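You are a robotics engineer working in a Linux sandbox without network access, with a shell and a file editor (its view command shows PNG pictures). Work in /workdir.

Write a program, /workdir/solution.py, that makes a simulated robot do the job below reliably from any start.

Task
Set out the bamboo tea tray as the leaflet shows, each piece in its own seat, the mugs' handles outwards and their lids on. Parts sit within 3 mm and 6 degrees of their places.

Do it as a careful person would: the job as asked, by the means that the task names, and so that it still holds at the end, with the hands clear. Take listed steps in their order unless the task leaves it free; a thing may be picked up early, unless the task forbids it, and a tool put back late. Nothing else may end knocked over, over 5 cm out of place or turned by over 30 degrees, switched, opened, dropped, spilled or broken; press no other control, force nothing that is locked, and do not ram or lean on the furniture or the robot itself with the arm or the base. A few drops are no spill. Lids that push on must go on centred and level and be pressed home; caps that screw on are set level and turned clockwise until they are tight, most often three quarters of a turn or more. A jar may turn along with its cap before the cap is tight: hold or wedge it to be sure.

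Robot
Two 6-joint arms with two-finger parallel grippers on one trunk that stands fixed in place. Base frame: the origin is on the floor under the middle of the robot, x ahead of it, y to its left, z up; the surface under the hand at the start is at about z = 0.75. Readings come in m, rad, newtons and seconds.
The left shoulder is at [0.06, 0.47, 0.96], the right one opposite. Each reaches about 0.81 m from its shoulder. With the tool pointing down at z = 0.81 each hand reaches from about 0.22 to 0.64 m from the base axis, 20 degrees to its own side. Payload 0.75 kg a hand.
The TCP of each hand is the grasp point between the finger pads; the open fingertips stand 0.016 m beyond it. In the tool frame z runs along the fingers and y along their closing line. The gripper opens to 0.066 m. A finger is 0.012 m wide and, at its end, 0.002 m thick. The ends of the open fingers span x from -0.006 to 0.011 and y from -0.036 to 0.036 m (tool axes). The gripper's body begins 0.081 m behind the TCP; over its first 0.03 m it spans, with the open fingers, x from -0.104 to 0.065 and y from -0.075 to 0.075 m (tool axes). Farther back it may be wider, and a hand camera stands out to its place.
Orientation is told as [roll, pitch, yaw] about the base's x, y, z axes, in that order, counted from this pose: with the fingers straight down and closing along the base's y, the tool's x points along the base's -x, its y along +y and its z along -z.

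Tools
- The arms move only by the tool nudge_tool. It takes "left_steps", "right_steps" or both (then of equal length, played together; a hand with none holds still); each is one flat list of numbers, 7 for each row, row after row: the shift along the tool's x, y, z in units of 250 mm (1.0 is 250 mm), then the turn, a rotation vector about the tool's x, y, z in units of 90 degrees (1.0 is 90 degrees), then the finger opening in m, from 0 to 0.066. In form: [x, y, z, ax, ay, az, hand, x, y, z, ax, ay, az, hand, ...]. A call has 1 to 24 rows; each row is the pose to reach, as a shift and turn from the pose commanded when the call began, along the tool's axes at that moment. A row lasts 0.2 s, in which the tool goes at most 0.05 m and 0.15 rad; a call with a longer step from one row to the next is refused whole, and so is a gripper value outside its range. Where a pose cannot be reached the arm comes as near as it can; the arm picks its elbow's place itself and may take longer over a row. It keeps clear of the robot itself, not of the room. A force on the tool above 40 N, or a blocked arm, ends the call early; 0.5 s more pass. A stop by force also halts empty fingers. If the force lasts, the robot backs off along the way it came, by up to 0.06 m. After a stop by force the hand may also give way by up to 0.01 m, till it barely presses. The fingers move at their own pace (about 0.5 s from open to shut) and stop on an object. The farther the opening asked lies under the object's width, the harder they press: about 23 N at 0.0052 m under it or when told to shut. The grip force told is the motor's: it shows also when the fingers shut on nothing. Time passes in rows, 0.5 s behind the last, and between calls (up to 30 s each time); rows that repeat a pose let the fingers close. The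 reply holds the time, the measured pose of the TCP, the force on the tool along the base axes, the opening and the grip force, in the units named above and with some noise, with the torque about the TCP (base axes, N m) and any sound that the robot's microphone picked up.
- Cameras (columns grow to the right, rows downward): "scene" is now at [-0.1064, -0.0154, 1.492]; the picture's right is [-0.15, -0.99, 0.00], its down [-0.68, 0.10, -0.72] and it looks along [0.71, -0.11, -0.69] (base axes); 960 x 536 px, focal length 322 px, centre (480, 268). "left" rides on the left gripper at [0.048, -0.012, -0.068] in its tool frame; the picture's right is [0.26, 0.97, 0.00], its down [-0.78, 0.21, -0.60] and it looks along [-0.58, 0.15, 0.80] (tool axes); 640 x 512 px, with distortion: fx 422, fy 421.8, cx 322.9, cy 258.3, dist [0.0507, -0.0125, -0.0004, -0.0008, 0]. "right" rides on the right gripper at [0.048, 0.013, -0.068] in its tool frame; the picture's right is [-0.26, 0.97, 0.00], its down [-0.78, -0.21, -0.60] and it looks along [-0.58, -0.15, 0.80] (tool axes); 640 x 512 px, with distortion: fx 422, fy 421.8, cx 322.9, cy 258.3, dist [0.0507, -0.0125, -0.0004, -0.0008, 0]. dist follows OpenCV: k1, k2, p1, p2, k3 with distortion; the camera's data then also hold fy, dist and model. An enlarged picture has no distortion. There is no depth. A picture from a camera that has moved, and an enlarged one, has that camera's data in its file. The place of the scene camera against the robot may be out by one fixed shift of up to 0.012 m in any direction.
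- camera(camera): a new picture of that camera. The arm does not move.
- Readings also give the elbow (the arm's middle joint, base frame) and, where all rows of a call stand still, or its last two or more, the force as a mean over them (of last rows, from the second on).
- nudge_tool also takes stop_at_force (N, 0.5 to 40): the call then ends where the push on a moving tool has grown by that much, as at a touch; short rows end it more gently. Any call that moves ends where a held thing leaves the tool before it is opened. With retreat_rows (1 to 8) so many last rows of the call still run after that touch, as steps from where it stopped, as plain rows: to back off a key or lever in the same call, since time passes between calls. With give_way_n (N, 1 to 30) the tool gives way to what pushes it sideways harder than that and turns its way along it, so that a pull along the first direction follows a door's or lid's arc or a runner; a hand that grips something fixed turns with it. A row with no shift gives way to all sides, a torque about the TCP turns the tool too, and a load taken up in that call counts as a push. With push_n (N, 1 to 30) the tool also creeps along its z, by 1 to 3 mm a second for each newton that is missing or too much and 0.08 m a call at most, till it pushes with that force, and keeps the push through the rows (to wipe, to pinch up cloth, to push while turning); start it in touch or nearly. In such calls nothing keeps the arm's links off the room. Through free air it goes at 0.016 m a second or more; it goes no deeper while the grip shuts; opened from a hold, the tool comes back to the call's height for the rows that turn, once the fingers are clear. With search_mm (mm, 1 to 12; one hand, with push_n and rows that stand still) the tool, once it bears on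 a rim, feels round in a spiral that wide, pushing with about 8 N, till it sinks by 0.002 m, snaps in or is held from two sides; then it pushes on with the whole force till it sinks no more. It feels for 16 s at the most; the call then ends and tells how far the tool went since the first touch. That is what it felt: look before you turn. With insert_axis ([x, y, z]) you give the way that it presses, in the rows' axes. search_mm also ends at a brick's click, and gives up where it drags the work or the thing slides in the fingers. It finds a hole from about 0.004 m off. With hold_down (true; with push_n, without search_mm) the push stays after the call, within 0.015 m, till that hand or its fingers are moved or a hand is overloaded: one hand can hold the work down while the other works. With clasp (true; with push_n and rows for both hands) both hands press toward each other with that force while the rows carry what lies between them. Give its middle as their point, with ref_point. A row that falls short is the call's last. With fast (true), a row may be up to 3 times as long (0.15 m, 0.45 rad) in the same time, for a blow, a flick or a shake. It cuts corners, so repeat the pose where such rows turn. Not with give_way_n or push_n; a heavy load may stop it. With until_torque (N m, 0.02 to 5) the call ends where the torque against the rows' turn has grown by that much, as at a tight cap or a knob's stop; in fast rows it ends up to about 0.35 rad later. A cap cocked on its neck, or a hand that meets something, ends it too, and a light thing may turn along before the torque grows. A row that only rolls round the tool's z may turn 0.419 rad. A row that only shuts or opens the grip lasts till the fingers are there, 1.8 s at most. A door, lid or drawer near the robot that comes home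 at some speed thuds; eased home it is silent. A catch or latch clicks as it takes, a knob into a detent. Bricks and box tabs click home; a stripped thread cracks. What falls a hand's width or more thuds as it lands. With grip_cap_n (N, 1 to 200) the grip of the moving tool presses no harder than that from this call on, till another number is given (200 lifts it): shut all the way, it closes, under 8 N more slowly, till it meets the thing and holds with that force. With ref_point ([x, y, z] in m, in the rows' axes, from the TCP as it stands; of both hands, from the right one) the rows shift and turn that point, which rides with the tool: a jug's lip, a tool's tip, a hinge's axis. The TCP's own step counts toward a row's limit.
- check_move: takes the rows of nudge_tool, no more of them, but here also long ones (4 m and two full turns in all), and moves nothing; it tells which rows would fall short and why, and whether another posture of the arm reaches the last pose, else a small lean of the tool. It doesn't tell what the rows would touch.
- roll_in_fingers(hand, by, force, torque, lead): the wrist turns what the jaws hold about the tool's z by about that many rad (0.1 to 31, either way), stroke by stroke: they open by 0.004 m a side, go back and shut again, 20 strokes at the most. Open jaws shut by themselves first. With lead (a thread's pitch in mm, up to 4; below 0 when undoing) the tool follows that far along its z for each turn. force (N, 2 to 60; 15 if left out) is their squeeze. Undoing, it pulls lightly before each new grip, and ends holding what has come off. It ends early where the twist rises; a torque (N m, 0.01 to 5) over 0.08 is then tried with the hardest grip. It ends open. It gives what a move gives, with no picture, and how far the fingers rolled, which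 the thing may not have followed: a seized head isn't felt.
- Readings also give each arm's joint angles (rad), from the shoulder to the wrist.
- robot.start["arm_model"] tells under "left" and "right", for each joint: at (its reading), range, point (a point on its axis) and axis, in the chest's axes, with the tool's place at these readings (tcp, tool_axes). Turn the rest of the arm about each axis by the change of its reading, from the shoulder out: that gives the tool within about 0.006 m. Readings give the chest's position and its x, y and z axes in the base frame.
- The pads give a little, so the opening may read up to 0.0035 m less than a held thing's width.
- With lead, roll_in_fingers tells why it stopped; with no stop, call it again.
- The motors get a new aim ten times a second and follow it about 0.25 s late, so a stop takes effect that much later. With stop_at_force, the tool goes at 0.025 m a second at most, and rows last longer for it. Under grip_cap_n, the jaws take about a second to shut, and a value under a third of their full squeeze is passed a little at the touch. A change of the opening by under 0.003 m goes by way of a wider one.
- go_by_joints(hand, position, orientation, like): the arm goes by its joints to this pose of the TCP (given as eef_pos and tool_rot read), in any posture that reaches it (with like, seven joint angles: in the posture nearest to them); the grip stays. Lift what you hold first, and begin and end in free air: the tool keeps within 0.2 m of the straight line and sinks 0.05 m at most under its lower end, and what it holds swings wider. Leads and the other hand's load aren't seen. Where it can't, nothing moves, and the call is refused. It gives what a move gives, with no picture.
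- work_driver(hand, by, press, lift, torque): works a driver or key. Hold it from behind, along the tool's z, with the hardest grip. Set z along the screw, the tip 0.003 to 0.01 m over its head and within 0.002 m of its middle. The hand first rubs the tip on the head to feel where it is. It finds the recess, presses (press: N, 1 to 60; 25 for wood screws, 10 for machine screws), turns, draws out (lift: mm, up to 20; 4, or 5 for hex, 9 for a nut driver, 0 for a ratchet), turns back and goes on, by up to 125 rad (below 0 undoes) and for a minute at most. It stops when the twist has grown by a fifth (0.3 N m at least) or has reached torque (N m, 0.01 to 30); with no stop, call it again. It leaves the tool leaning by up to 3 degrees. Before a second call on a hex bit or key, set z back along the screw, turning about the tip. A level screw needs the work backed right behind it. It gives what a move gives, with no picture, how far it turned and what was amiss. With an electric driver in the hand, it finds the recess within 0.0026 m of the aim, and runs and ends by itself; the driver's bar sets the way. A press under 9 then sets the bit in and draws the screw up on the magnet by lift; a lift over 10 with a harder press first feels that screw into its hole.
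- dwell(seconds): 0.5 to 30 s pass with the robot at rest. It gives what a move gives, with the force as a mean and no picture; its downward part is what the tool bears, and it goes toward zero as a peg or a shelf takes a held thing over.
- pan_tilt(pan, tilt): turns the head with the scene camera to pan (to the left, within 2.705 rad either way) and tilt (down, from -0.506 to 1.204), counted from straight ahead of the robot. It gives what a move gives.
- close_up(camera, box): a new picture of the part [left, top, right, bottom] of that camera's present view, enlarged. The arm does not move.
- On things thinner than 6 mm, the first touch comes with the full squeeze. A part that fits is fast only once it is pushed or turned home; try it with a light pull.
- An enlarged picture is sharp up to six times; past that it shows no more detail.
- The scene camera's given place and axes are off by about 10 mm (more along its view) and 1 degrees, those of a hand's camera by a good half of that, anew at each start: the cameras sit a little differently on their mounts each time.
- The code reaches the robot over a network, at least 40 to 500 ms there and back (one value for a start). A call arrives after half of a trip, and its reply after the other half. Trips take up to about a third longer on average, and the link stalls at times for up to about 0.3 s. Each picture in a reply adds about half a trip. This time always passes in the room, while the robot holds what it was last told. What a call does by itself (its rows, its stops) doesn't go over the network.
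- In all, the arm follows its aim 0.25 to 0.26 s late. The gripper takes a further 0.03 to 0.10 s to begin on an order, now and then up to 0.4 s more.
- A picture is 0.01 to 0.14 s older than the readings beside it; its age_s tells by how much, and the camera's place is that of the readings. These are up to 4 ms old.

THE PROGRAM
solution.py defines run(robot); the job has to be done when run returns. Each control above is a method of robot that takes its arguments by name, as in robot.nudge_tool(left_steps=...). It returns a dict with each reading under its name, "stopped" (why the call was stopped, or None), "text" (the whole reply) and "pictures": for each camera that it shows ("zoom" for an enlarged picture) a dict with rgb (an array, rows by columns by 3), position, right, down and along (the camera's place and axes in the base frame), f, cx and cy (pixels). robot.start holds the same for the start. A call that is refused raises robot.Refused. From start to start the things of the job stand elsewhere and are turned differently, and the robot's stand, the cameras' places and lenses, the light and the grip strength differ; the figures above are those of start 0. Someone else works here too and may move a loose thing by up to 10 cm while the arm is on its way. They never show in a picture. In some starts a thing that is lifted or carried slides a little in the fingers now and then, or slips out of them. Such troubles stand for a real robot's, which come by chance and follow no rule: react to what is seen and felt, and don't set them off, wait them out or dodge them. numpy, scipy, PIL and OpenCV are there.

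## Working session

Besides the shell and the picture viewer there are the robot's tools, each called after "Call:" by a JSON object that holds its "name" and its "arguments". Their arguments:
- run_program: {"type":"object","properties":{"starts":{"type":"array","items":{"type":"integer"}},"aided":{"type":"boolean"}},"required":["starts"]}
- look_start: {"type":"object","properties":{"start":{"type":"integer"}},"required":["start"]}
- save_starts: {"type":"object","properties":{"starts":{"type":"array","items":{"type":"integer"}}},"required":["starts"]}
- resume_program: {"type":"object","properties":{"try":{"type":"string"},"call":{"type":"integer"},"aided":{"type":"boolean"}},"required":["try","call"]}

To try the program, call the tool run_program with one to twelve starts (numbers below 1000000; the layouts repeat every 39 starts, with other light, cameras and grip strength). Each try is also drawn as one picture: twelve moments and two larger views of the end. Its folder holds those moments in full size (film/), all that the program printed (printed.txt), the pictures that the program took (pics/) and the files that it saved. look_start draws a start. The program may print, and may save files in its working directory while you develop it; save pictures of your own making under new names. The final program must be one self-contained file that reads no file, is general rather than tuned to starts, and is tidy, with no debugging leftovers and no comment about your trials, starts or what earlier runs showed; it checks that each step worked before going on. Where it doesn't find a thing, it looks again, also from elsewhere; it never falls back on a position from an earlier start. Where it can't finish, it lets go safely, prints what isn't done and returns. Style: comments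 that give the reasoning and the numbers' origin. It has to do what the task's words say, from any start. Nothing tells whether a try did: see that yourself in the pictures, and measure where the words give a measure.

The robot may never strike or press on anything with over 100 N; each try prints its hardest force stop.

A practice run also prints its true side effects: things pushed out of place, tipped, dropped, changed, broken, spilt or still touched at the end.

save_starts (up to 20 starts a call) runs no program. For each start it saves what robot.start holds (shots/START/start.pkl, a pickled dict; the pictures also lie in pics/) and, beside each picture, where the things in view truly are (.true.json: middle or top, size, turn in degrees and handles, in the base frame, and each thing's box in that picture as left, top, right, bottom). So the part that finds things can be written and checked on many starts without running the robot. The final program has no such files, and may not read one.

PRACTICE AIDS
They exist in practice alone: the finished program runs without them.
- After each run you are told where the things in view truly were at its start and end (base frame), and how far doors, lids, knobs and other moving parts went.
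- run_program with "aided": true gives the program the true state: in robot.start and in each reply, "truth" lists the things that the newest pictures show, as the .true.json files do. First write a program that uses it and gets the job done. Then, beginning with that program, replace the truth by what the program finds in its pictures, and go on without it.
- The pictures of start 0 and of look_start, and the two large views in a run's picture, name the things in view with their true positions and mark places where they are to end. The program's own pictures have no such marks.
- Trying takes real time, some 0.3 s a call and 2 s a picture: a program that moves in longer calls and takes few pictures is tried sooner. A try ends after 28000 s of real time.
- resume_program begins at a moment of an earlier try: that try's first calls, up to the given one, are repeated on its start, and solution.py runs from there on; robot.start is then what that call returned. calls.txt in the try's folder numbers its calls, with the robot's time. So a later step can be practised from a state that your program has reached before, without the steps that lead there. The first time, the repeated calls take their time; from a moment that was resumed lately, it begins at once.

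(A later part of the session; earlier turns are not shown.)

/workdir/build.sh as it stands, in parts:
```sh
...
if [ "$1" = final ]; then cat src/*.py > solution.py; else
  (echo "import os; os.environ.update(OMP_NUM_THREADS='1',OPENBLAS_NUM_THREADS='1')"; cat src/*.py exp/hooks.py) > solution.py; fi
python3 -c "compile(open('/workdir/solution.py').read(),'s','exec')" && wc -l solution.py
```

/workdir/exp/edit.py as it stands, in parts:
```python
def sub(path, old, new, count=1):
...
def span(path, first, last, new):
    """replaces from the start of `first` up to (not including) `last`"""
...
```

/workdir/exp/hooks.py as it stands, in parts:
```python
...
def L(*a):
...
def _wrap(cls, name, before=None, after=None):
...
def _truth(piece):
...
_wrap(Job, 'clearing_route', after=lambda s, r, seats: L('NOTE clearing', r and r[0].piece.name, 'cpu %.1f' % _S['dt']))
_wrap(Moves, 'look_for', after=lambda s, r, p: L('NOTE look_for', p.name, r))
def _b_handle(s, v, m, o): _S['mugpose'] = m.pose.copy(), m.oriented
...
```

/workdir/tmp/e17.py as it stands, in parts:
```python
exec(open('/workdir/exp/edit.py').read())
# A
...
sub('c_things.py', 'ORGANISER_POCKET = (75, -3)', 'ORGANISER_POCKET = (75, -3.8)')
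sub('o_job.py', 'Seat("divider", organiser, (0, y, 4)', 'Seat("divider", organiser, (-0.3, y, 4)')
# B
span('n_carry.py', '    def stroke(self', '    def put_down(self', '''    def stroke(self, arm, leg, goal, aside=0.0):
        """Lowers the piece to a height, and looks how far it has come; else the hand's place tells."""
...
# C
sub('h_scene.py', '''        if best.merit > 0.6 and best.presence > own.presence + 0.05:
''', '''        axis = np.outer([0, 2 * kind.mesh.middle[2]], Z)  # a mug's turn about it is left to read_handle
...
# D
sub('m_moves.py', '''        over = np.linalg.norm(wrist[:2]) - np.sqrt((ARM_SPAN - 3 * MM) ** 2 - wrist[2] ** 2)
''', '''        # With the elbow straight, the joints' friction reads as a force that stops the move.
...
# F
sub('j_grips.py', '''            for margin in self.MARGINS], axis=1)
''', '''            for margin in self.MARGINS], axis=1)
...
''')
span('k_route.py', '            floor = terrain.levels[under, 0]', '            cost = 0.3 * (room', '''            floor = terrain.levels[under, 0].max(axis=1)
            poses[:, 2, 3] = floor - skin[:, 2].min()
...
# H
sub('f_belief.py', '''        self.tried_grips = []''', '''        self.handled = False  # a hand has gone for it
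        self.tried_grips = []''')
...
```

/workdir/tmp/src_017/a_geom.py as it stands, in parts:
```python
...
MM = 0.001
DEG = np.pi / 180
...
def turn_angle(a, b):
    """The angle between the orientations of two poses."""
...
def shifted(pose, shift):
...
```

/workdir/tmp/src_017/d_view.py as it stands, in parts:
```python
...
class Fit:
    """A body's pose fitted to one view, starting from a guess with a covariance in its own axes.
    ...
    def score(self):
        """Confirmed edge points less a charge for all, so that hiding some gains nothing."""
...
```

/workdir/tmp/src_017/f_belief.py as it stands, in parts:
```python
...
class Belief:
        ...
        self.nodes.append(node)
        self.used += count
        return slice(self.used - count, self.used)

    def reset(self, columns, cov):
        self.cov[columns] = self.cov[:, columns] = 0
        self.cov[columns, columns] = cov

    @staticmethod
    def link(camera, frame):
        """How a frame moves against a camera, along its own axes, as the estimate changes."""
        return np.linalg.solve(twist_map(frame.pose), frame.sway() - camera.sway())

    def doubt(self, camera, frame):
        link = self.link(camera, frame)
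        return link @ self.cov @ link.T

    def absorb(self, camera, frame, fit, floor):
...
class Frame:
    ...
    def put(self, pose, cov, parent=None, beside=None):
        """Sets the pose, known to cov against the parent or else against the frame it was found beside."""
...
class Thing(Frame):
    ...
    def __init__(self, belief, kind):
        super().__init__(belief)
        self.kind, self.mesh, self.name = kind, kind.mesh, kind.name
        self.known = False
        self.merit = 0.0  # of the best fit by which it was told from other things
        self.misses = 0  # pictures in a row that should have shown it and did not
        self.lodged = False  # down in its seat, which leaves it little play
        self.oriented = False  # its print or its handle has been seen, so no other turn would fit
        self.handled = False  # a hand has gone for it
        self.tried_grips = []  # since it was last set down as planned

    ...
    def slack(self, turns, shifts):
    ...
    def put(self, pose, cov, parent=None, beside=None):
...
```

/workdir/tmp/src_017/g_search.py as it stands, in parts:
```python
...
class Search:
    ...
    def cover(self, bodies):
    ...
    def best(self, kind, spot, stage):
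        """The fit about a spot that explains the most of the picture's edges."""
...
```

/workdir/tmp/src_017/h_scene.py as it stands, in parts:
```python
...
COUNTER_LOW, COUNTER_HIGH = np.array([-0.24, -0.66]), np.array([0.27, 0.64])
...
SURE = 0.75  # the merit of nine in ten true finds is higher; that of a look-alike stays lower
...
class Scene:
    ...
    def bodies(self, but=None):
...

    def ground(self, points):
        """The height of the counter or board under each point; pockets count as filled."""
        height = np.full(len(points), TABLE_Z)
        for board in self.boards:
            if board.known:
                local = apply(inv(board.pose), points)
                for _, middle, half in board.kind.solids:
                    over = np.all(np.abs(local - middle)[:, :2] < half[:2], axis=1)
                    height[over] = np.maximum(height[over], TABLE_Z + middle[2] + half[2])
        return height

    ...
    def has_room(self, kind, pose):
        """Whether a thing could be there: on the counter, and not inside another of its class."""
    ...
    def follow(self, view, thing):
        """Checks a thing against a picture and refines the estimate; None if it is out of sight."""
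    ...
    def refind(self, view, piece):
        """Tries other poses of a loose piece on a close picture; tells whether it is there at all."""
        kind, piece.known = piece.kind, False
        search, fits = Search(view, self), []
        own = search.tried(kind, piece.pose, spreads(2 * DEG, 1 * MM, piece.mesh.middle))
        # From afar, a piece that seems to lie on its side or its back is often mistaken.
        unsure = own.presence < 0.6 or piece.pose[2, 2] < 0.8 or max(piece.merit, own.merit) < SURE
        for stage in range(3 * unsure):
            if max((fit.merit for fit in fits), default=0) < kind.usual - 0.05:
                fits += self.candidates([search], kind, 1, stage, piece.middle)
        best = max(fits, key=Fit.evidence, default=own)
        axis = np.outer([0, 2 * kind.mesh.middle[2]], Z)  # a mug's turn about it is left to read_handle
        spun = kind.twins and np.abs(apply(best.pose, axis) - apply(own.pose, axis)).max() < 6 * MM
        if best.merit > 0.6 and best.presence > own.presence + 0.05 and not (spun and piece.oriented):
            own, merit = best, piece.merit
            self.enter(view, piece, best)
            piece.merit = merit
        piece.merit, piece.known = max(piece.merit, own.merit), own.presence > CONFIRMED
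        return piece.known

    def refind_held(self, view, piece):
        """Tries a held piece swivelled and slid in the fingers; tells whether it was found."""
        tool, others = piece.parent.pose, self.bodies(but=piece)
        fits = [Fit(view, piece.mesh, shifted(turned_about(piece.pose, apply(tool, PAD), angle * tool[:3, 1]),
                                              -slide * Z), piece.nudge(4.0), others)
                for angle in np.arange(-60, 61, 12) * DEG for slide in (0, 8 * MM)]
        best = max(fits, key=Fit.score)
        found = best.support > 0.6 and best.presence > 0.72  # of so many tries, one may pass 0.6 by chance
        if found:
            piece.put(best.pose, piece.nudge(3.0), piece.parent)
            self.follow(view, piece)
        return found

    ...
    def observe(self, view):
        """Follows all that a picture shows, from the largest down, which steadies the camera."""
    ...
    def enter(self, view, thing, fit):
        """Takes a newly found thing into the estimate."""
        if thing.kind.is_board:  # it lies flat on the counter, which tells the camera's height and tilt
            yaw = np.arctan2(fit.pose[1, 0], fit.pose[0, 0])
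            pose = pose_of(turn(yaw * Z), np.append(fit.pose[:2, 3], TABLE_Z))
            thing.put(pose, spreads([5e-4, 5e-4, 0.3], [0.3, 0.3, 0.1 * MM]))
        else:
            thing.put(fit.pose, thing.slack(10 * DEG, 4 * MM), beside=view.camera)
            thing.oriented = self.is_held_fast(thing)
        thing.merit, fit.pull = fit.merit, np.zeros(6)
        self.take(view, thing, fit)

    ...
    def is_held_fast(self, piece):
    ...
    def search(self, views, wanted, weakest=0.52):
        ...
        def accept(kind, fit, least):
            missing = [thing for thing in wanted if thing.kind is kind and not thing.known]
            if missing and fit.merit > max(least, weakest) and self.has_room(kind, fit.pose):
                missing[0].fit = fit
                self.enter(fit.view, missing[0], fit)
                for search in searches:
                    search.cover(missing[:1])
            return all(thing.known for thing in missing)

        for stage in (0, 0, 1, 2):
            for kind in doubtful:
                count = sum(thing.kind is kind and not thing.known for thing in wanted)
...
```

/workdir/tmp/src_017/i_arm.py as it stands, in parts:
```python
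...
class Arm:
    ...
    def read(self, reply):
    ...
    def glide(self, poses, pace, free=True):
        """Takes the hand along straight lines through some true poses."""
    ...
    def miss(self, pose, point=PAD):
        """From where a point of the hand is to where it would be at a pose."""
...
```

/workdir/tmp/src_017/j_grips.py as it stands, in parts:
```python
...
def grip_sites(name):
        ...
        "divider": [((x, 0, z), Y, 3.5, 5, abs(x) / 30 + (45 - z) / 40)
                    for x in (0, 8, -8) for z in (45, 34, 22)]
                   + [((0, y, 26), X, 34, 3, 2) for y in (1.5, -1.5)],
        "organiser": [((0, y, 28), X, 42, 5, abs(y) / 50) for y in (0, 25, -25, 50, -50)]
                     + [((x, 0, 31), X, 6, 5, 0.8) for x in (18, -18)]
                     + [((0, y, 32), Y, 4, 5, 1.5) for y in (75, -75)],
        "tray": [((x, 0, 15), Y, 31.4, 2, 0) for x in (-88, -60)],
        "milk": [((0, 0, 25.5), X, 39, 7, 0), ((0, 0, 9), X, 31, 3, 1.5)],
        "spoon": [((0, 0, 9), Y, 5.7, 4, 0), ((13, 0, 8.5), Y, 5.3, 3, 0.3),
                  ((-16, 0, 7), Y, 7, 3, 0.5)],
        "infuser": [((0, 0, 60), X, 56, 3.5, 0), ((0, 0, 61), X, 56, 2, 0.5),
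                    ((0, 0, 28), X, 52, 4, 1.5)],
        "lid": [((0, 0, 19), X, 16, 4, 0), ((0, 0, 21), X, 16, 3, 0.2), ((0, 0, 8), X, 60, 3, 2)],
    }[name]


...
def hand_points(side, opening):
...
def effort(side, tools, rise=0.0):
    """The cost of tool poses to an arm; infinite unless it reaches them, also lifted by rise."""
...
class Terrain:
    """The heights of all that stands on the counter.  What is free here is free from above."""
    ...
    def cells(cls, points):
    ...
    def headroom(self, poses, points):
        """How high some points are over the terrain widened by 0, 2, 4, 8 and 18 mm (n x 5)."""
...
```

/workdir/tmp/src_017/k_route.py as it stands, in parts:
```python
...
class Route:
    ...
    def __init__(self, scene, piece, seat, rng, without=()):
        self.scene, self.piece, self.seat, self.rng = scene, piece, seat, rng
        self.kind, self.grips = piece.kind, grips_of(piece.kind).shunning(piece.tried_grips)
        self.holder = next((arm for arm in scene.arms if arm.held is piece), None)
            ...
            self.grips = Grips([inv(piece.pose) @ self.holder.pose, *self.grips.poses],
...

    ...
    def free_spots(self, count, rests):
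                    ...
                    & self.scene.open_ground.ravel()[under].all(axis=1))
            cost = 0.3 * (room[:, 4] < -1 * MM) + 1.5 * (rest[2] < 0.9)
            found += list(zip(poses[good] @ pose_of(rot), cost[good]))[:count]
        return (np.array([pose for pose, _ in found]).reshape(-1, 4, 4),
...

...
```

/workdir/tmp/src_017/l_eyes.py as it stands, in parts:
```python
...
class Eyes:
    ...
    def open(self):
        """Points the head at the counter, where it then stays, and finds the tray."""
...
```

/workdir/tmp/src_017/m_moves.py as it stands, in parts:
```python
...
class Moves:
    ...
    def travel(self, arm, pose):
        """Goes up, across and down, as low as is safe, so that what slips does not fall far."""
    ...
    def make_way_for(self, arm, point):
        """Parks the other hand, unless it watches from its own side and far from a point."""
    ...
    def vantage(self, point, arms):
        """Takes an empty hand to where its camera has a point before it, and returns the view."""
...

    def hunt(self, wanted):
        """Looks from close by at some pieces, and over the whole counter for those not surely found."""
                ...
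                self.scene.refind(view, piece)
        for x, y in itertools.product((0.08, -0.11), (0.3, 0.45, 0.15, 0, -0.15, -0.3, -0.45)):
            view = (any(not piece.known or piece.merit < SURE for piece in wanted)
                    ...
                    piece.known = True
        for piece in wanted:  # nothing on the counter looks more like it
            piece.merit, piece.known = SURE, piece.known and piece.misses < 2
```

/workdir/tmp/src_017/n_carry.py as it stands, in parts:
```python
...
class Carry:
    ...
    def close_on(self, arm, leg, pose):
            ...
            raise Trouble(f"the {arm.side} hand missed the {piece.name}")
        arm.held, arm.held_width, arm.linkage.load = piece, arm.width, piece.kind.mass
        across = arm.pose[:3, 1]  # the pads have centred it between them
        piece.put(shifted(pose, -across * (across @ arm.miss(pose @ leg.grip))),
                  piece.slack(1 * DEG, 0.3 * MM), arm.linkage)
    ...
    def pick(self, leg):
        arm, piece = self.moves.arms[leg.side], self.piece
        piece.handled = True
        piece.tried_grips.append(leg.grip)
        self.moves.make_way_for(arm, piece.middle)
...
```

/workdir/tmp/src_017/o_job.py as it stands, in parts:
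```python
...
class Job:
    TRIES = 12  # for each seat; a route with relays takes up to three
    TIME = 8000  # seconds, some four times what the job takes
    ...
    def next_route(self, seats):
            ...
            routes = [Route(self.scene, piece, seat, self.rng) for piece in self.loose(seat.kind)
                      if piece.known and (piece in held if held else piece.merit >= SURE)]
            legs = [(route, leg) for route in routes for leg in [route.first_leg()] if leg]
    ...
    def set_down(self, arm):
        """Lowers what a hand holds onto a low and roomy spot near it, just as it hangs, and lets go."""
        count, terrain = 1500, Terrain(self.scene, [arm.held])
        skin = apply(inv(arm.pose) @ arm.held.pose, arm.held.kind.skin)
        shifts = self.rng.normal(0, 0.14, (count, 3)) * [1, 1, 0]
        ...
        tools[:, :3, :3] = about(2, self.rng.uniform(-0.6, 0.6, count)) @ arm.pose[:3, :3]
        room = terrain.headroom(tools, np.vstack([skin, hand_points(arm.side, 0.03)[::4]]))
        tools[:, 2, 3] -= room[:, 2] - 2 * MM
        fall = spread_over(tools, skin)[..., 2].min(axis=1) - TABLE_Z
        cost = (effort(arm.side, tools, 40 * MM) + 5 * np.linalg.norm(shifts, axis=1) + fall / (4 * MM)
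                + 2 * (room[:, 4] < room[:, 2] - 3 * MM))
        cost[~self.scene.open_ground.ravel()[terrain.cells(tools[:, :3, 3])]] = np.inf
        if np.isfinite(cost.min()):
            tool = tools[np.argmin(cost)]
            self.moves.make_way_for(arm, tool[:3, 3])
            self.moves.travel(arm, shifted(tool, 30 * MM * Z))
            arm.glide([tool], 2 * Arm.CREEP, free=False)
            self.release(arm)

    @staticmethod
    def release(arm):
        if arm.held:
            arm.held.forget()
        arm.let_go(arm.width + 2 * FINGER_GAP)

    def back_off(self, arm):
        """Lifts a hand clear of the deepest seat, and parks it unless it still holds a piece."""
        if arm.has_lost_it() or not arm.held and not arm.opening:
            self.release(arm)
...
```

```bash
cd /workdir && cat > tmp/e18.py <<'EOF'
exec(open('/workdir/exp/edit.py').read())
# shallower spoon grips
sub('j_grips.py', '''        "spoon": [((0, 0, 9), Y, 5.7, 4, 0), ((13, 0, 8.5), Y, 5.3, 3, 0.3),
                  ((-16, 0, 7), Y, 7, 3, 0.5)],''', '''        "spoon": [((0, 0, 9), Y, 5.7, 4, 0), ((13, 0, 8.5), Y, 5.3, 3, 0.3), ((-16, 0, 7), Y, 7, 3, 0.5),
                  ((0, 0, 9), Y, 5.7, 1.8, 1.5), ((-16, 0, 7), Y, 7, 1.5, 2), ((-34, 0, 4.7), Y, 8.3, 2, 2.5)],''')
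# flags
sub('f_belief.py', '''        self.handled = False  # a hand has gone for it
''', '''        self.toppled = False  # by a single picture, which may mistake how it lies
        self.handled = False  # a hand has held it
''')
sub('n_carry.py', '''        piece.handled = True
        piece.tried_grips''', '''        piece.tried_grips''')
sub('n_carry.py', '''        arm.held, arm.held_width, arm.linkage.load = piece, arm.width, piece.kind.mass
''', '''        arm.held, arm.held_width, arm.linkage.load = piece, arm.width, piece.kind.mass
        piece.handled = True
''')
sub('h_scene.py', '''            thing.oriented = self.is_held_fast(thing)
''', '''            thing.oriented, thing.toppled = self.is_held_fast(thing), fit.pose[2, 2] < 0.8
''')
sub('h_scene.py', '''        # From afar, a piece that seems to lie on its side or its back is often mistaken.
        unsure = own.presence < 0.6 or piece.pose[2, 2] < 0.8 or max(piece.merit, own.merit) < SURE
''', '''        unsure = own.presence < 0.6 or piece.toppled or max(piece.merit, own.merit) < SURE
''')
sub('h_scene.py', '''    def refind_held(self, view, piece):''', '''    def weigh_ends(self, view, piece):
        """By how much a picture favours a piece's pose over the same end for end, along its own z."""
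        prior, others = piece.slack(7 * DEG, 3 * MM), self.bodies(but=piece)
        own, upended = (Fit(view, piece.mesh, pose, prior, others)
                        for pose in (piece.pose, piece.pose @ piece.kind.upended))
        return (own.score() - upended.score()) * piece.pose[:3, 2], upended.pose

    def refind_held(self, view, piece):''')
sub('h_scene.py', '''        best = max(fits, key=Fit.score)
        found = best.support''', '''        best = max(fits, key=lambda fit: fit.score() - (turn_angle(fit.pose, piece.pose) > 70 * DEG))
        found = best.support''')
sub('h_scene.py', '''            missing = [thing for thing in wanted if thing.kind is kind and not thing.known]
            if missing and fit.merit > max(least, weakest) and self.has_room(kind, fit.pose):
                missing[0].fit = fit
                self.enter(fit.view, missing[0], fit)
                for search in searches:
                    search.cover(missing[:1])
            return all(thing.known for thing in missing)
''', '''            missing = [thing for thing in wanted if thing.kind is kind and not thing.known]
            # A piece that was lost from a hand is near by; what resembles it far off is something else.
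            likely = [thing for thing in missing if fit.merit >= SURE or not thing.handled
                      or np.linalg.norm((thing.pose - fit.pose)[:2, 3]) < 0.3]
            if likely and fit.merit > max(least, weakest) and self.has_room(kind, fit.pose):
                self.enter(fit.view, likely[0], fit)
                for search in searches:
                    search.cover(likely[:1])
            return all(thing.known for thing in missing)
''')
sub('h_scene.py', '''    def ground(self, points):''', '''    def brink(self, points):
        """A cost for setting things down within 0.1 m of the counter's front edge, where they may fall off."""
        return np.clip(1 - (points[..., 0] - self.home[0] - COUNTER_LOW[0]) / 0.1, 0, 1)

    def ground(self, points):''')
sub('k_route.py', '''            cost = 0.3 * (room[:, 4] < -1 * MM) + 1.5 * (rest[2] < 0.9)
''', '''            cost = 0.3 * (room[:, 4] < -1 * MM) + 1.5 * (rest[2] < 0.9) + self.scene.brink(poses[:, :3, 3])
''')
span('m_moves.py', '    def hunt(self, wanted):', '        for x, y in itertools.product((0.08', '''    def examine(self, piece):
        """Looks at a piece from close by; at a toppled one from three sides, to tell its top from its foot."""
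        upward = np.zeros(3)
        for look in range(3):
            view = piece.known and (piece.toppled or not look) and self.vantage(piece.middle, self.scene.arms)
            if view:
                self.scene.observe(view)
                if self.scene.refind(view, piece) and piece.toppled:
                    favoured, upended = self.scene.weigh_ends(view, piece)
                    upward += favoured
                    if upward @ piece.pose[:3, 2] < -0.04:  # like outlines score within 0.02 of each other
                        piece.put(upended, piece.slack(4 * DEG, 2 * MM), beside=view.camera)
                        piece.oriented = False
                        self.scene.follow(view, piece)
        piece.toppled = False

    def hunt(self, wanted):
        """Looks from close by at some pieces, and over the whole counter for those not surely found."""
        for piece in wanted:
            self.examine(piece)
''')
sub('m_moves.py', '''        for piece in wanted:  # nothing on the counter looks more like it
''', '''        for piece in wanted:  # nothing on the counter looks more like it
            if piece.toppled:
                self.examine(piece)
''')
sub('o_job.py', '''                      if piece.known and (piece in held if held else piece.merit >= SURE)]''',
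 '''                      if piece.known and (piece in held if held else piece.merit >= SURE and not piece.toppled)]''')
sub('o_job.py', "    TRIES = 12  # for each seat; a route with relays takes up to three", "    TRIES = 18  # for each seat; a route with relays takes up to three, and a search counts as much")
span('o_job.py', '        cost = (effort(arm.side, tools, 40 * MM) + 5 * np', '    @staticmethod\n    def release', '''        cost = (effort(arm.side, tools, 40 * MM) + 5 * np.linalg.norm(shifts, axis=1) + fall / (4 * MM)
                + 2 * (room[:, 4] < room[:, 2] - 3 * MM) + 10 * self.scene.brink(tools[:, :3, 3]))
        cost[~self.scene.open_ground.ravel()[terrain.cells(tools[:, :3, 3])]] = np.inf
        if not np.isfinite(cost.min()):
            return
        tool = tools[np.argmin(cost)]
        self.moves.make_way_for(arm, tool[:3, 3])
        self.moves.travel(arm, shifted(tool, 30 * MM * Z))
        # It may not hang as thought, so the hand goes down till it is held up, by some 10 N at most.
        for _ in range(14):
            goal = shifted(arm.pose, -8 * MM * Z)
            if terrain.headroom(goal[None], hand)[0, 2] < 0:
                break
            arm.glide([goal], 1.5 * Arm.CREEP, free=False)
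            if arm.miss(goal)[2] < -4.5 * MM:
                break
        self.release(arm)

''')
sub('o_job.py', '''        count, terrain = 1500, Terrain(self.scene, [arm.held])
''', '''        count, terrain, hand = 1500, Terrain(self.scene, [arm.held]), hand_points(arm.side, round(arm.width, 2))
''')
sub('o_job.py', "np.vstack([skin, hand_points(arm.side, 0.03)[::4]])", "np.vstack([skin, hand[::4]])")
sub('exp/hooks.py', "_wrap(Moves, 'look_for'", "_wrap(Scene, 'weigh_ends', after=lambda s, r, v, p: L('NOTE ends', p.name, '%.2f' % (r[0] @ p.pose[:3, 2]), _truth(p)))\n_wrap(Job, 'uncovering_route', after=lambda s, r, seats: L('NOTE uncovering', r and r[0].piece.name))\n_wrap(Moves, 'look_for'")
EOF
python3 tmp/e18.py && python3 tmp/q.py 2>&1 | grep -v "^   lean"; grep -n "toppled" src/*.py | cut -c1-150
```

```text
912 [692. 325. 760.] [ 93. -36.  -8.] [10.  3. 99.]
0 L6.8 w6 26>30
  reach 317 free 2
4 L2.7 w6 26>30
  reach 317 free 27
934 [692. 325. 760.] [ 93. -36.  -8.] [12.  9. 99.]
0 L4.2 w6 26>30
  reach 339 free 8
4 L3.0 w6 26>30
  reach 339 free 21
src/f_belief.py:118:        self.toppled = False  # by a single picture, which may mistake how it lies
src/h_scene.py:171:        unsure = own.presence < 0.6 or piece.toppled or max(piece.merit, own.merit) < SURE
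src/h_scene.py:236:            thing.oriented, thing.toppled = self.is_held_fast(thing), fit.pose[2, 2] < 0.8
src/m_moves.py:148:        """Looks at a piece from close by; at a toppled one from three sides, to tell its top from its foot."""
src/m_moves.py:151:            view = piece.known and (piece.toppled or not look) and self.vantage(piece.middle, self.scene.arms)
src/m_moves.py:154:                if self.scene.refind(view, piece) and piece.toppled:
src/m_moves.py:161:        piece.toppled = False
src/m_moves.py:180:            if piece.toppled:
src/o_job.py:122:                      if piece.known and (piece in held if held else piece.merit >= SURE and not piece.toppled)]
```

```bash
cd /workdir && python3 - <<'EOF'
exec(open('/workdir/exp/edit.py').read())
sub('n_carry.py', "        piece.handled = True\n", "        piece.handled, piece.toppled = True, False\n")
EOF
for d in runs/017_*; do echo $d $(stat -c %y $d/log.txt | cut -c12-16) $(tail -1 $d/log.txt); done; cat build.sh; grep -n "\.fit\b\|\.parts" src/*.py exp/hooks.py | cut -c1-160
```

```text
runs/017_start10 04:41 1152.6 c507 END cpu 253
runs/017_start12 05:03 1762.7 c1014 END cpu 412
runs/017_start13 04:21 458.9 c246 END cpu 105
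runs/017_start15 04:55 1441.3 c867 END cpu 266
runs/017_start16 05:15 2298.0 c1183 END cpu 467
runs/017_start17 04:27 636.8 c360 END cpu 143
runs/017_start19 04:57 1595.1 c948 END cpu 255
runs/017_start2 04:58 1696.5 c869 END cpu 239
runs/017_start3 05:05 1935.3 c985 END cpu 334
runs/017_start6 05:12 2308.7 c1020 END cpu 495
runs/017_start7 05:47 3206.7 c1548 END cpu 841
runs/017_start8 04:55 1483.6 c821 END cpu 281
#!/bin/sh
# build.sh dev|final : joins src/*.py into solution.py (dev adds the logging hooks)
cd /workdir
if [ "$1" = final ]; then cat src/*.py > solution.py; else
  (echo "import os; os.environ.update(OMP_NUM_THREADS='1',OPENBLAS_NUM_THREADS='1')"; cat src/*.py exp/hooks.py) > solution.py; fi
python3 -c "compile(open('/workdir/solution.py').read(),'s','exec')" && wc -l solution.py
src/g_search.py:195:            fit.parts = (fit.support, self.painted(kind, fit.pose), fit.count / fit.total, fresh, whole)
src/h_scene.py:124:        thing.fit = fit
exp/hooks.py:47:    L('  see', view.tag, ' '.join('%s:%.2f%s' % (_short(t), t.fit.presence, '' if x else '!') for t, x in res.items() if x is not None))
```

```bash
cd /workdir && wc -l src/*.py && cat build.sh && cat exp/mode.py && grep -n "parts" src/g_search.py src/h_scene.py exp/hooks.py | head -20
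```

```text
   108 src/a_geom.py
   161 src/c_mesh.py
   270 src/c_things.py
   376 src/d_view.py
    81 src/e_kin.py
   214 src/f_belief.py
   212 src/g_search.py
   335 src/h_scene.py
   238 src/i_arm.py
   204 src/j_grips.py
   312 src/k_route.py
    84 src/l_eyes.py
   182 src/m_moves.py
   250 src/n_carry.py
   316 src/o_job.py
  3343 total
#!/bin/sh
# build.sh dev|final : joins src/*.py into solution.py (dev adds the logging hooks)
cd /workdir
if [ "$1" = final ]; then cat src/*.py > solution.py; else
  (echo "import os; os.environ.update(OMP_NUM_THREADS='1',OPENBLAS_NUM_THREADS='1')"; cat src/*.py exp/hooks.py) > solution.py; fi
python3 -c "compile(open('/workdir/solution.py').read(),'s','exec')" && wc -l solution.py
def mode(robot):
    _S['limit'] = 3200
    _run(robot)
src/g_search.py:195:            fit.parts = (fit.support, self.painted(kind, fit.pose), fit.count / fit.total, fresh, whole)
```

```bash
cd /workdir && cat exp/hooks.py && cat exp/sum.sh exp/ck.sh
```

```text
# ===== development hooks (not part of the final program) =====
import pickle as _pk, time as _t, traceback as _tb, json as _js, glob as _gl
cv2.setNumThreads(1)
np.set_printoptions(precision=1, suppress=True, linewidth=200)
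_S = dict(log=None, t=0.0, truth=None, job=None, pic=0, calls=0)
_TN = {'bamboo':'tray','infuser mug':'mug','tea infuser':'infuser','lid':'lid','spoon':'spoon','organiser':'organiser','divider':'divider','milk':'milk','breakfast':'red carton','masala':'yellow carton','mint':'green carton','sugar':'sugar stick','coffee':'coffee stick'}
def L(*a):
    if _S['log']: print('%6.1f c%d' % (_S['t'], _S['calls']), *a, file=_S['log'], flush=True)
class _Robot:
    def __init__(s, r): s.r = r; s.start = r.start; s.Refused = r.Refused
    def __getattr__(s, n):
        f = getattr(s.r, n)
        def g(**k):
            _S['calls'] += 1
            if _S['t'] > _S.get('limit', 1e9) or os.path.exists('/workdir/STOP'): raise SystemError('time limit')
            try: rep = f(**k)
            except s.Refused as e: L('REFUSED', n, str(e)[:200]); raise
            _S['t'] = rep.get('time', _S['t']); _S['truth'] = rep.get('truth', _S['truth']); _S['rep'] = rep
            if rep.get('stopped'): L('STOPPED', rep['stopped'])
            if n == 'nudge_tool':
                extra = [l for l in rep['text'].split('\n') if not l.startswith(('left', 'right', 'time', 'chest', 'head'))]
                if extra: L('TEXT', ' | '.join(extra)[:300])
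            return rep
        return g
def _wrap(cls, name, before=None, after=None):
    f = getattr(cls, name)
    def g(self, *a, **k):
        try: before and before(self, *a, **k)
        except Exception: L('HOOKFAIL', name, _tb.format_exc().splitlines()[-1])
        t0 = _t.process_time()
        try: r = f(self, *a, **k)
        except (Trouble, Rethink) as e:
            if not getattr(e, 'seen', 0): L('TROUBLE in' if isinstance(e, Trouble) else 'NOTE rethink in', name, e); e.seen = 1
            raise
        _S['dt'] = _t.process_time() - t0
        try: after and after(self, r, *a, **k)
        except Exception: L('HOOKFAIL', name, _tb.format_exc().splitlines()[-1])
        return r
    setattr(cls, name, g)
def _short(t): return ''.join(w[:3] for w in t.name.split())
def _state(sc): return dict(things=[(t.name, t.known, t.pose.copy()) for t in sc.boards + sc.pieces], home=sc.home)
def _after_observe(sc, res, view):
    _S['pic'] += 1
    if not hasattr(view, 'tag'): return
    L('  see', view.tag, ' '.join('%s:%.2f%s' % (_short(t), t.fit.presence, '' if x else '!') for t, x in res.items() if x is not None))
    with open('looks.pkl', 'ab') as f:
        _pk.dump(dict(_state(sc), tag=view.tag, cam=view.pose.copy(), arms=[(a.side, a.pose.copy(), a.width, a.linkage.places.copy()) for a in sc.arms]), f)
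def _tag(self, v, *a, **k): v.tag = '%d_%s%s' % (_S['calls'], getattr(self, 'side', ''), 'zoom' if a and a[0] is not None else '')
def _tilt(T): return np.degrees(np.arccos(np.clip(-T[2, 2], -1, 1)))
def _legtext(l):
    return '%s cost %.1f w%.0f pad%s lean %.0f>%.0f %s' % (l.side, l.cost, l.width * 1e3, apply(l.grip, PAD) * 1e3, _tilt(l.gripped @ l.grip), _tilt(l.target @ l.grip),
        ('HAND ' + _legtext(l.taker)) if l.taker else 'seat drop %.0f' % (l.drop * 1e3) if l.seated else 'relay %s' % (l.target[:3, 3] * 1e3))
def _toseat():
    c = _S.get('carry'); P = c.seat.pose()
    return six_of(inv(P) @ c.piece.kind.aligned(c.piece.pose, P)) * [57.3, 57.3, 57.3, 1e3, 1e3, 1e3]
def _after_check(self, r, arm, piece, *a, **k):
    o = ''
    c = _S.get('carry'); leg = _S.get('leg')
    if c and c.piece is piece and leg:
        if arm.held and leg.side == arm.side: o += ' inhand %s' % (six_of(inv(leg.grip) @ c.grip_now(arm, leg)) * [57.3, 57.3, 57.3, 1e3, 1e3, 1e3])
        if leg.seated and c.seat.carrier() and (arm.held or piece.parent is not None): o += ' toseat %s' % _toseat()
    L(' check', piece.name, r, '%.2f' % getattr(getattr(piece, 'fit', None), 'presence', -1), o, _truth(piece))
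def _truth(piece):
    if not _S['truth']: return ''
    c = [t for t in _S['truth'] if any(k in t['name'] and v == piece.name for k, v in _TN.items())]
    if not c: return ''
    t = min(c, key=lambda t: np.linalg.norm(np.array(t['centre']) - piece.middle))
    return 'est-true %s tilt %.0f/%s' % ((piece.middle - t['centre']) * 1e3, np.degrees(np.arccos(piece.pose[2, 2])), t['tilt'])
def _after_move(arm, r, path, pace, free=True):
    T = arm.linkage.at(path[-1])[0]
    L('   move %s pace %.1f miss %s dq %s F %s w %.1f' % (arm.side[0], pace * 1e3, arm.miss(T) * 1e3, (path[-1] - arm.joints) * 1e3, np.array(_S['rep'][arm.side + '_wrist_force']), arm.width * 1e3))
def _dump(sc, name): _pk.dump(dict(_state(sc), clutter=sc.clutter[::3, ::3], suspected=sc.suspected[::3, ::3], ground=sc.open_ground[::3, ::3], cam=sc.camera.pose), open(name, 'wb'))
def _after_survey(self, r):
    sc = self.scene
    L('SURVEY missing', [t.name for t in sc.boards + sc.pieces if not t.known], 'cpu %.0f' % _S['dt'])
    if not _S.get('surveyed'): _dump(sc, 'survey.pkl')
    _dump(sc, 'last_survey.pkl')
    _S['surveyed'] = 1
def _before_carry(self, leg):
    _S['carry'] = self; _S['leg'] = leg
    L('CARRY', self.piece.name, self.piece.middle * 1e3, 'tilt %.0f' % np.degrees(np.arccos(self.piece.pose[2, 2])), 'seat', getattr(self.seat, 'place', np.zeros(3)) * 1e3, _legtext(leg), 'cpu %.0f' % _t.process_time())
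def _before_leg(self, leg, n):
    if leg is not _S['leg'] and leg is not _S['leg'].taker: L('NOTE new leg', _legtext(leg))
    _S['leg'] = leg; L(' ' + n)
def _after_settle(arm, r, *a, **k):
    if arm.held and _S['leg'].seated: L('  settled', arm.held.name, _toseat())
def _after_review(job, r):
    now = [bool(s.piece) for s in job.seats]
    if now != _S.get('seated'): L('SEATED', ''.join('#' if x else '.' for x in now))
    _S['seated'] = now
_wrap(Scene, 'observe', after=_after_observe)
_wrap(Scene, 'follow_fingers', after=lambda s, f, v, a: L('NOTE fingers', f))
_wrap(Scene, 'enter', after=lambda s, r, v, t, f, *a: L('  found', t.name, '%.2f' % f.merit, t.middle * 1e3, 'tilt %.0f' % np.degrees(np.arccos(t.pose[2, 2])), _truth(t)))
_wrap(Scene, 'refind', after=lambda s, r, v, p: L('  refind', p.name, r, 'cpu %.1f' % _S['dt']))
_wrap(Scene, 'refind_held', after=lambda s, r, v, p: L('NOTE refind_held', p.name, r))
_rp = Scene.read_print
def _read_print(view, piece, others):
    z = piece.pose[:3, 2].copy(); _rp(view, piece, others)
    if z @ piece.pose[:3, 2] < 0: L('NOTE upended', piece.name)
Scene.read_print = staticmethod(_read_print)
_wrap(Arm, 'view', after=_tag); _wrap(Eyes, 'zoom', after=_tag)
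_wrap(Arm, 'move', after=_after_move); _wrap(Arm, 'settle', after=_after_settle)
_wrap(Arm, 'set_fingers', after=lambda a, r, o: L('   fingers %s asked %.1f read %.1f' % (a.side[0], o * 1e3, a.width * 1e3)))
_wrap(Eyes, 'check', after=_after_check); _wrap(Eyes, 'survey', after=_after_survey)
_wrap(Eyes, 'glance', after=lambda s, r: L('  glance' if r else 'NOTE glance', r, [t.name for t in s.scene.things() if t.misses], 'cpu %.1f' % _S['dt']))
_wrap(Carry, 'run', before=_before_carry)
_wrap(Carry, 'stroke', after=lambda c, h, arm, leg, goal, aside=0: L('  STROKE', c.piece.name, 'goal %.1f got %.1f' % (goal * 1e3, h * 1e3), _toseat(), 'bend %.2f wrist %.2f' % (arm.joints[2] - 0.196, arm.joints[4])))
_wrap(Moves, 'post_watcher', after=lambda m, a, *k: L('  watcher', a and a.pose[:3, 3] * 1e3, 'cpu %.1f' % _S['dt']))
_wrap(Job, 'next_route', after=lambda s, r, seats: L('plan cpu %.1f' % _S['dt'], 'NO ROUTE %s' % [x.kind.name for x in seats] if not r else ''))
_wrap(Job, 'inspect', before=lambda s: L('NOTE inspect'), after=lambda s, v: L('NOTE votes', ' '.join('%s%+d' % (x.kind.name[:3], v[x]) for x in s.seats)))
_wrap(Job, 'draw_tray_nearer', after=lambda s, r: L('NOTE tray', (s.scene.tray.pose[:3, 3] - s.scene.home) * 1e3))
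_wrap(Job, 'set_down', before=lambda s, a: L('NOTE set_down', a.held.name))
_wrap(Job, 'clearing_route', after=lambda s, r, seats: L('NOTE clearing', r and r[0].piece.name, 'cpu %.1f' % _S['dt']))
_wrap(Scene, 'weigh_ends', after=lambda s, r, v, p: L('NOTE ends', p.name, '%.2f' % (r[0] @ p.pose[:3, 2]), _truth(p)))
_wrap(Job, 'uncovering_route', after=lambda s, r, seats: L('NOTE uncovering', r and r[0].piece.name))
_wrap(Moves, 'look_for', after=lambda s, r, p: L('NOTE look_for', p.name, r))
def _b_handle(s, v, m, o): _S['mugpose'] = m.pose.copy(), m.oriented
def _a_handle(s, r, v, m, o):
    a = np.degrees(turn_angle(_S['mugpose'][0], m.pose))
    if a > 2 or m.oriented != _S['mugpose'][1]: L('NOTE handle' if a > 8 else '  handle', 'turned %.1f' % a, m.oriented)
_wrap(Scene, 'read_handle', before=_b_handle, after=_a_handle)
_wrap(Job, 'recover', before=lambda s: L('RECOVER'))
_wrap(Job, 'review', after=_after_review)
_wrap(Job, 'begin', after=lambda s, r: _dump(s.scene, 'calibrated.pkl'))
_wrap(Moves, 'hunt', before=lambda s, w: L('NOTE hunt', [p.name for p in w if not p.known]))
_wrap(Job, '__init__', after=lambda s, *a: _S.update(job=s))
for _n in ('pick', 'pass_over', 'put_down'): _wrap(Carry, _n, before=lambda s, leg, n=_n: _before_leg(s, leg, n))
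_run = run
def run(robot):
    _S['log'] = open('log.txt', 'w')
    try:
        exec(open('/workdir/exp/mode.py').read(), globals())
        mode(_Robot(robot))
    except Exception:
        L(_tb.format_exc()); print(_tb.format_exc().splitlines()[-1])
    L('END cpu %.0f' % _t.process_time())
#!/bin/sh
# sum.sh run : one line for each carry, with the count of settles (pecks) and the troubles
awk '/CARRY|SEATED|TROUBLE|NO ROUTE|NOTE|STOPPED|REFUSED|SURVEY|END|Error/ {if(n) printf "@%dp\n", n; n=0; print} /settled/ {n++}' runs/$1/log.txt | grep -v "SEATED\|SURVEY missing \[\]\|NOTE fingers True\|hunt \[\]\|NOTE inspect" | sed -e 's/  */ /g' -e 's/\[ /[/g' -e 's/ \]/]/g' -e 's/\.[0-9]\([] ]\)/\1/g' -e 's/\.\([] ]\)/\1/g' -e 's/ seat \[[^]]*\]//' -e 's/pad\[[^]]*\] //g' -e 's/ cpu [0-9]*//' -e 's/ *[0-9]* c/c/' -e 's/CARRY //' -e 's/NOTE //' -e 's/ tilt 0//' -e 's/ seat drop 0//' -e 's/ cost / /g' -e 's/ lean / /g' -e 's/right /R/g' -e 's/left /L/g' | cut -c1-${W:-130} | awk '{k=$0; sub(/^c[0-9]* /,"",k); gsub(/[-0-9]/,"",k); if(k ~ /TROUBLE|NO ROUTE|SURVEY|hunt/ || prevT){ c[k]++; if(c[k]>2){prevT=(k ~ /TROUBLE/); sk++; next} } prevT=(k ~ /TROUBLE/); if(sk){printf " (..%d)", sk; sk=0}; if($0 ~ /^@/) printf " %s", $0; else printf "\n%s", $0} END{print ""}'
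#!/bin/sh
# ck.sh run from to [pattern] : compact raw log
awk -v a=$2 -v b=$3 '{n=substr($2,2)+0} n>=a&&n<=b' runs/$1/log.txt | grep -E "${4:-check|settled|TROUBLE|NOTE|CARRY|fingers|found|STOP}" | sed -e 's/  */ /g' -e 's/\[ /[/g' -e 's/ \]/]/g' -e 's/^ *[0-9.]* //' -e 's/ check [a-z ]* \([TF]\)[a-z]*/ \1/' -e 's/settled [a-z ]*/S /' -e 's/inhand /h/' -e 's/toseat /s/' -e 's/est-true /e/' | cut -c1-${W:-150}
```

```bash
cd /workdir && sed -n 185,200p src/g_search.py && sed -i '/fit.parts = /d' src/g_search.py && ./build.sh dev && (python3 -m pyflakes solution.py 2>&1 | grep -v "mode\b" | head) ; time (CAL=1 timeout 500 python3 exp/t_plan.py 017_start7 2>&1 | tail -25)
```

```text
        """A fit, with a merit that also asks for the right colour and for room to lie there."""
        link = np.linalg.solve(twist_map(pose), self.view.camera.sway())
        if not self.scene.tray.known:  # till then the camera's own place is in doubt too
            prior = prior + link @ self.scene.belief.cov @ link.T
        fit = Fit(self.view, kind.mesh, pose, prior, self.scene.bodies())
        fit.view, fit.merit = self.view, 0.0
        if fit.support > 0.3 and self.scene.has_room(kind, fit.pose):
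            u, v = np.round(fit.pixels).clip(0, self.view.size - 1).astype(int).T
            fresh = 1 - np.average(self.explained[v, u], weights=fit.confirmed)
            whole = self.view.inside(self.view.pixels(apply(fit.pose, kind.skin))).mean()
            fit.parts = (fit.support, self.painted(kind, fit.pose), fit.count / fit.total, fresh, whole)
            fit.merit = fit.support * np.prod(np.clip(
                [self.painted(kind, fit.pose) / kind.plain, 0.55 + fit.count / fit.total,
                 1.4 * fresh, 0.1 + whole + 0.4 * kind.is_board], 0, 1))
        return fit

3481 solution.py
python3.13: No module named pyflakes
== 017_start7 [542.  -1.]
  legs 21 worst [(5.8, 'divider'), (5.7, 'yellow carton'), (5.4, 'coffee stick'), (5.1, 'sugar stick'), (5.1, 'spoon')] 29s
real	0m30.391s
user	0m29.162s
sys	0m1.129s
```

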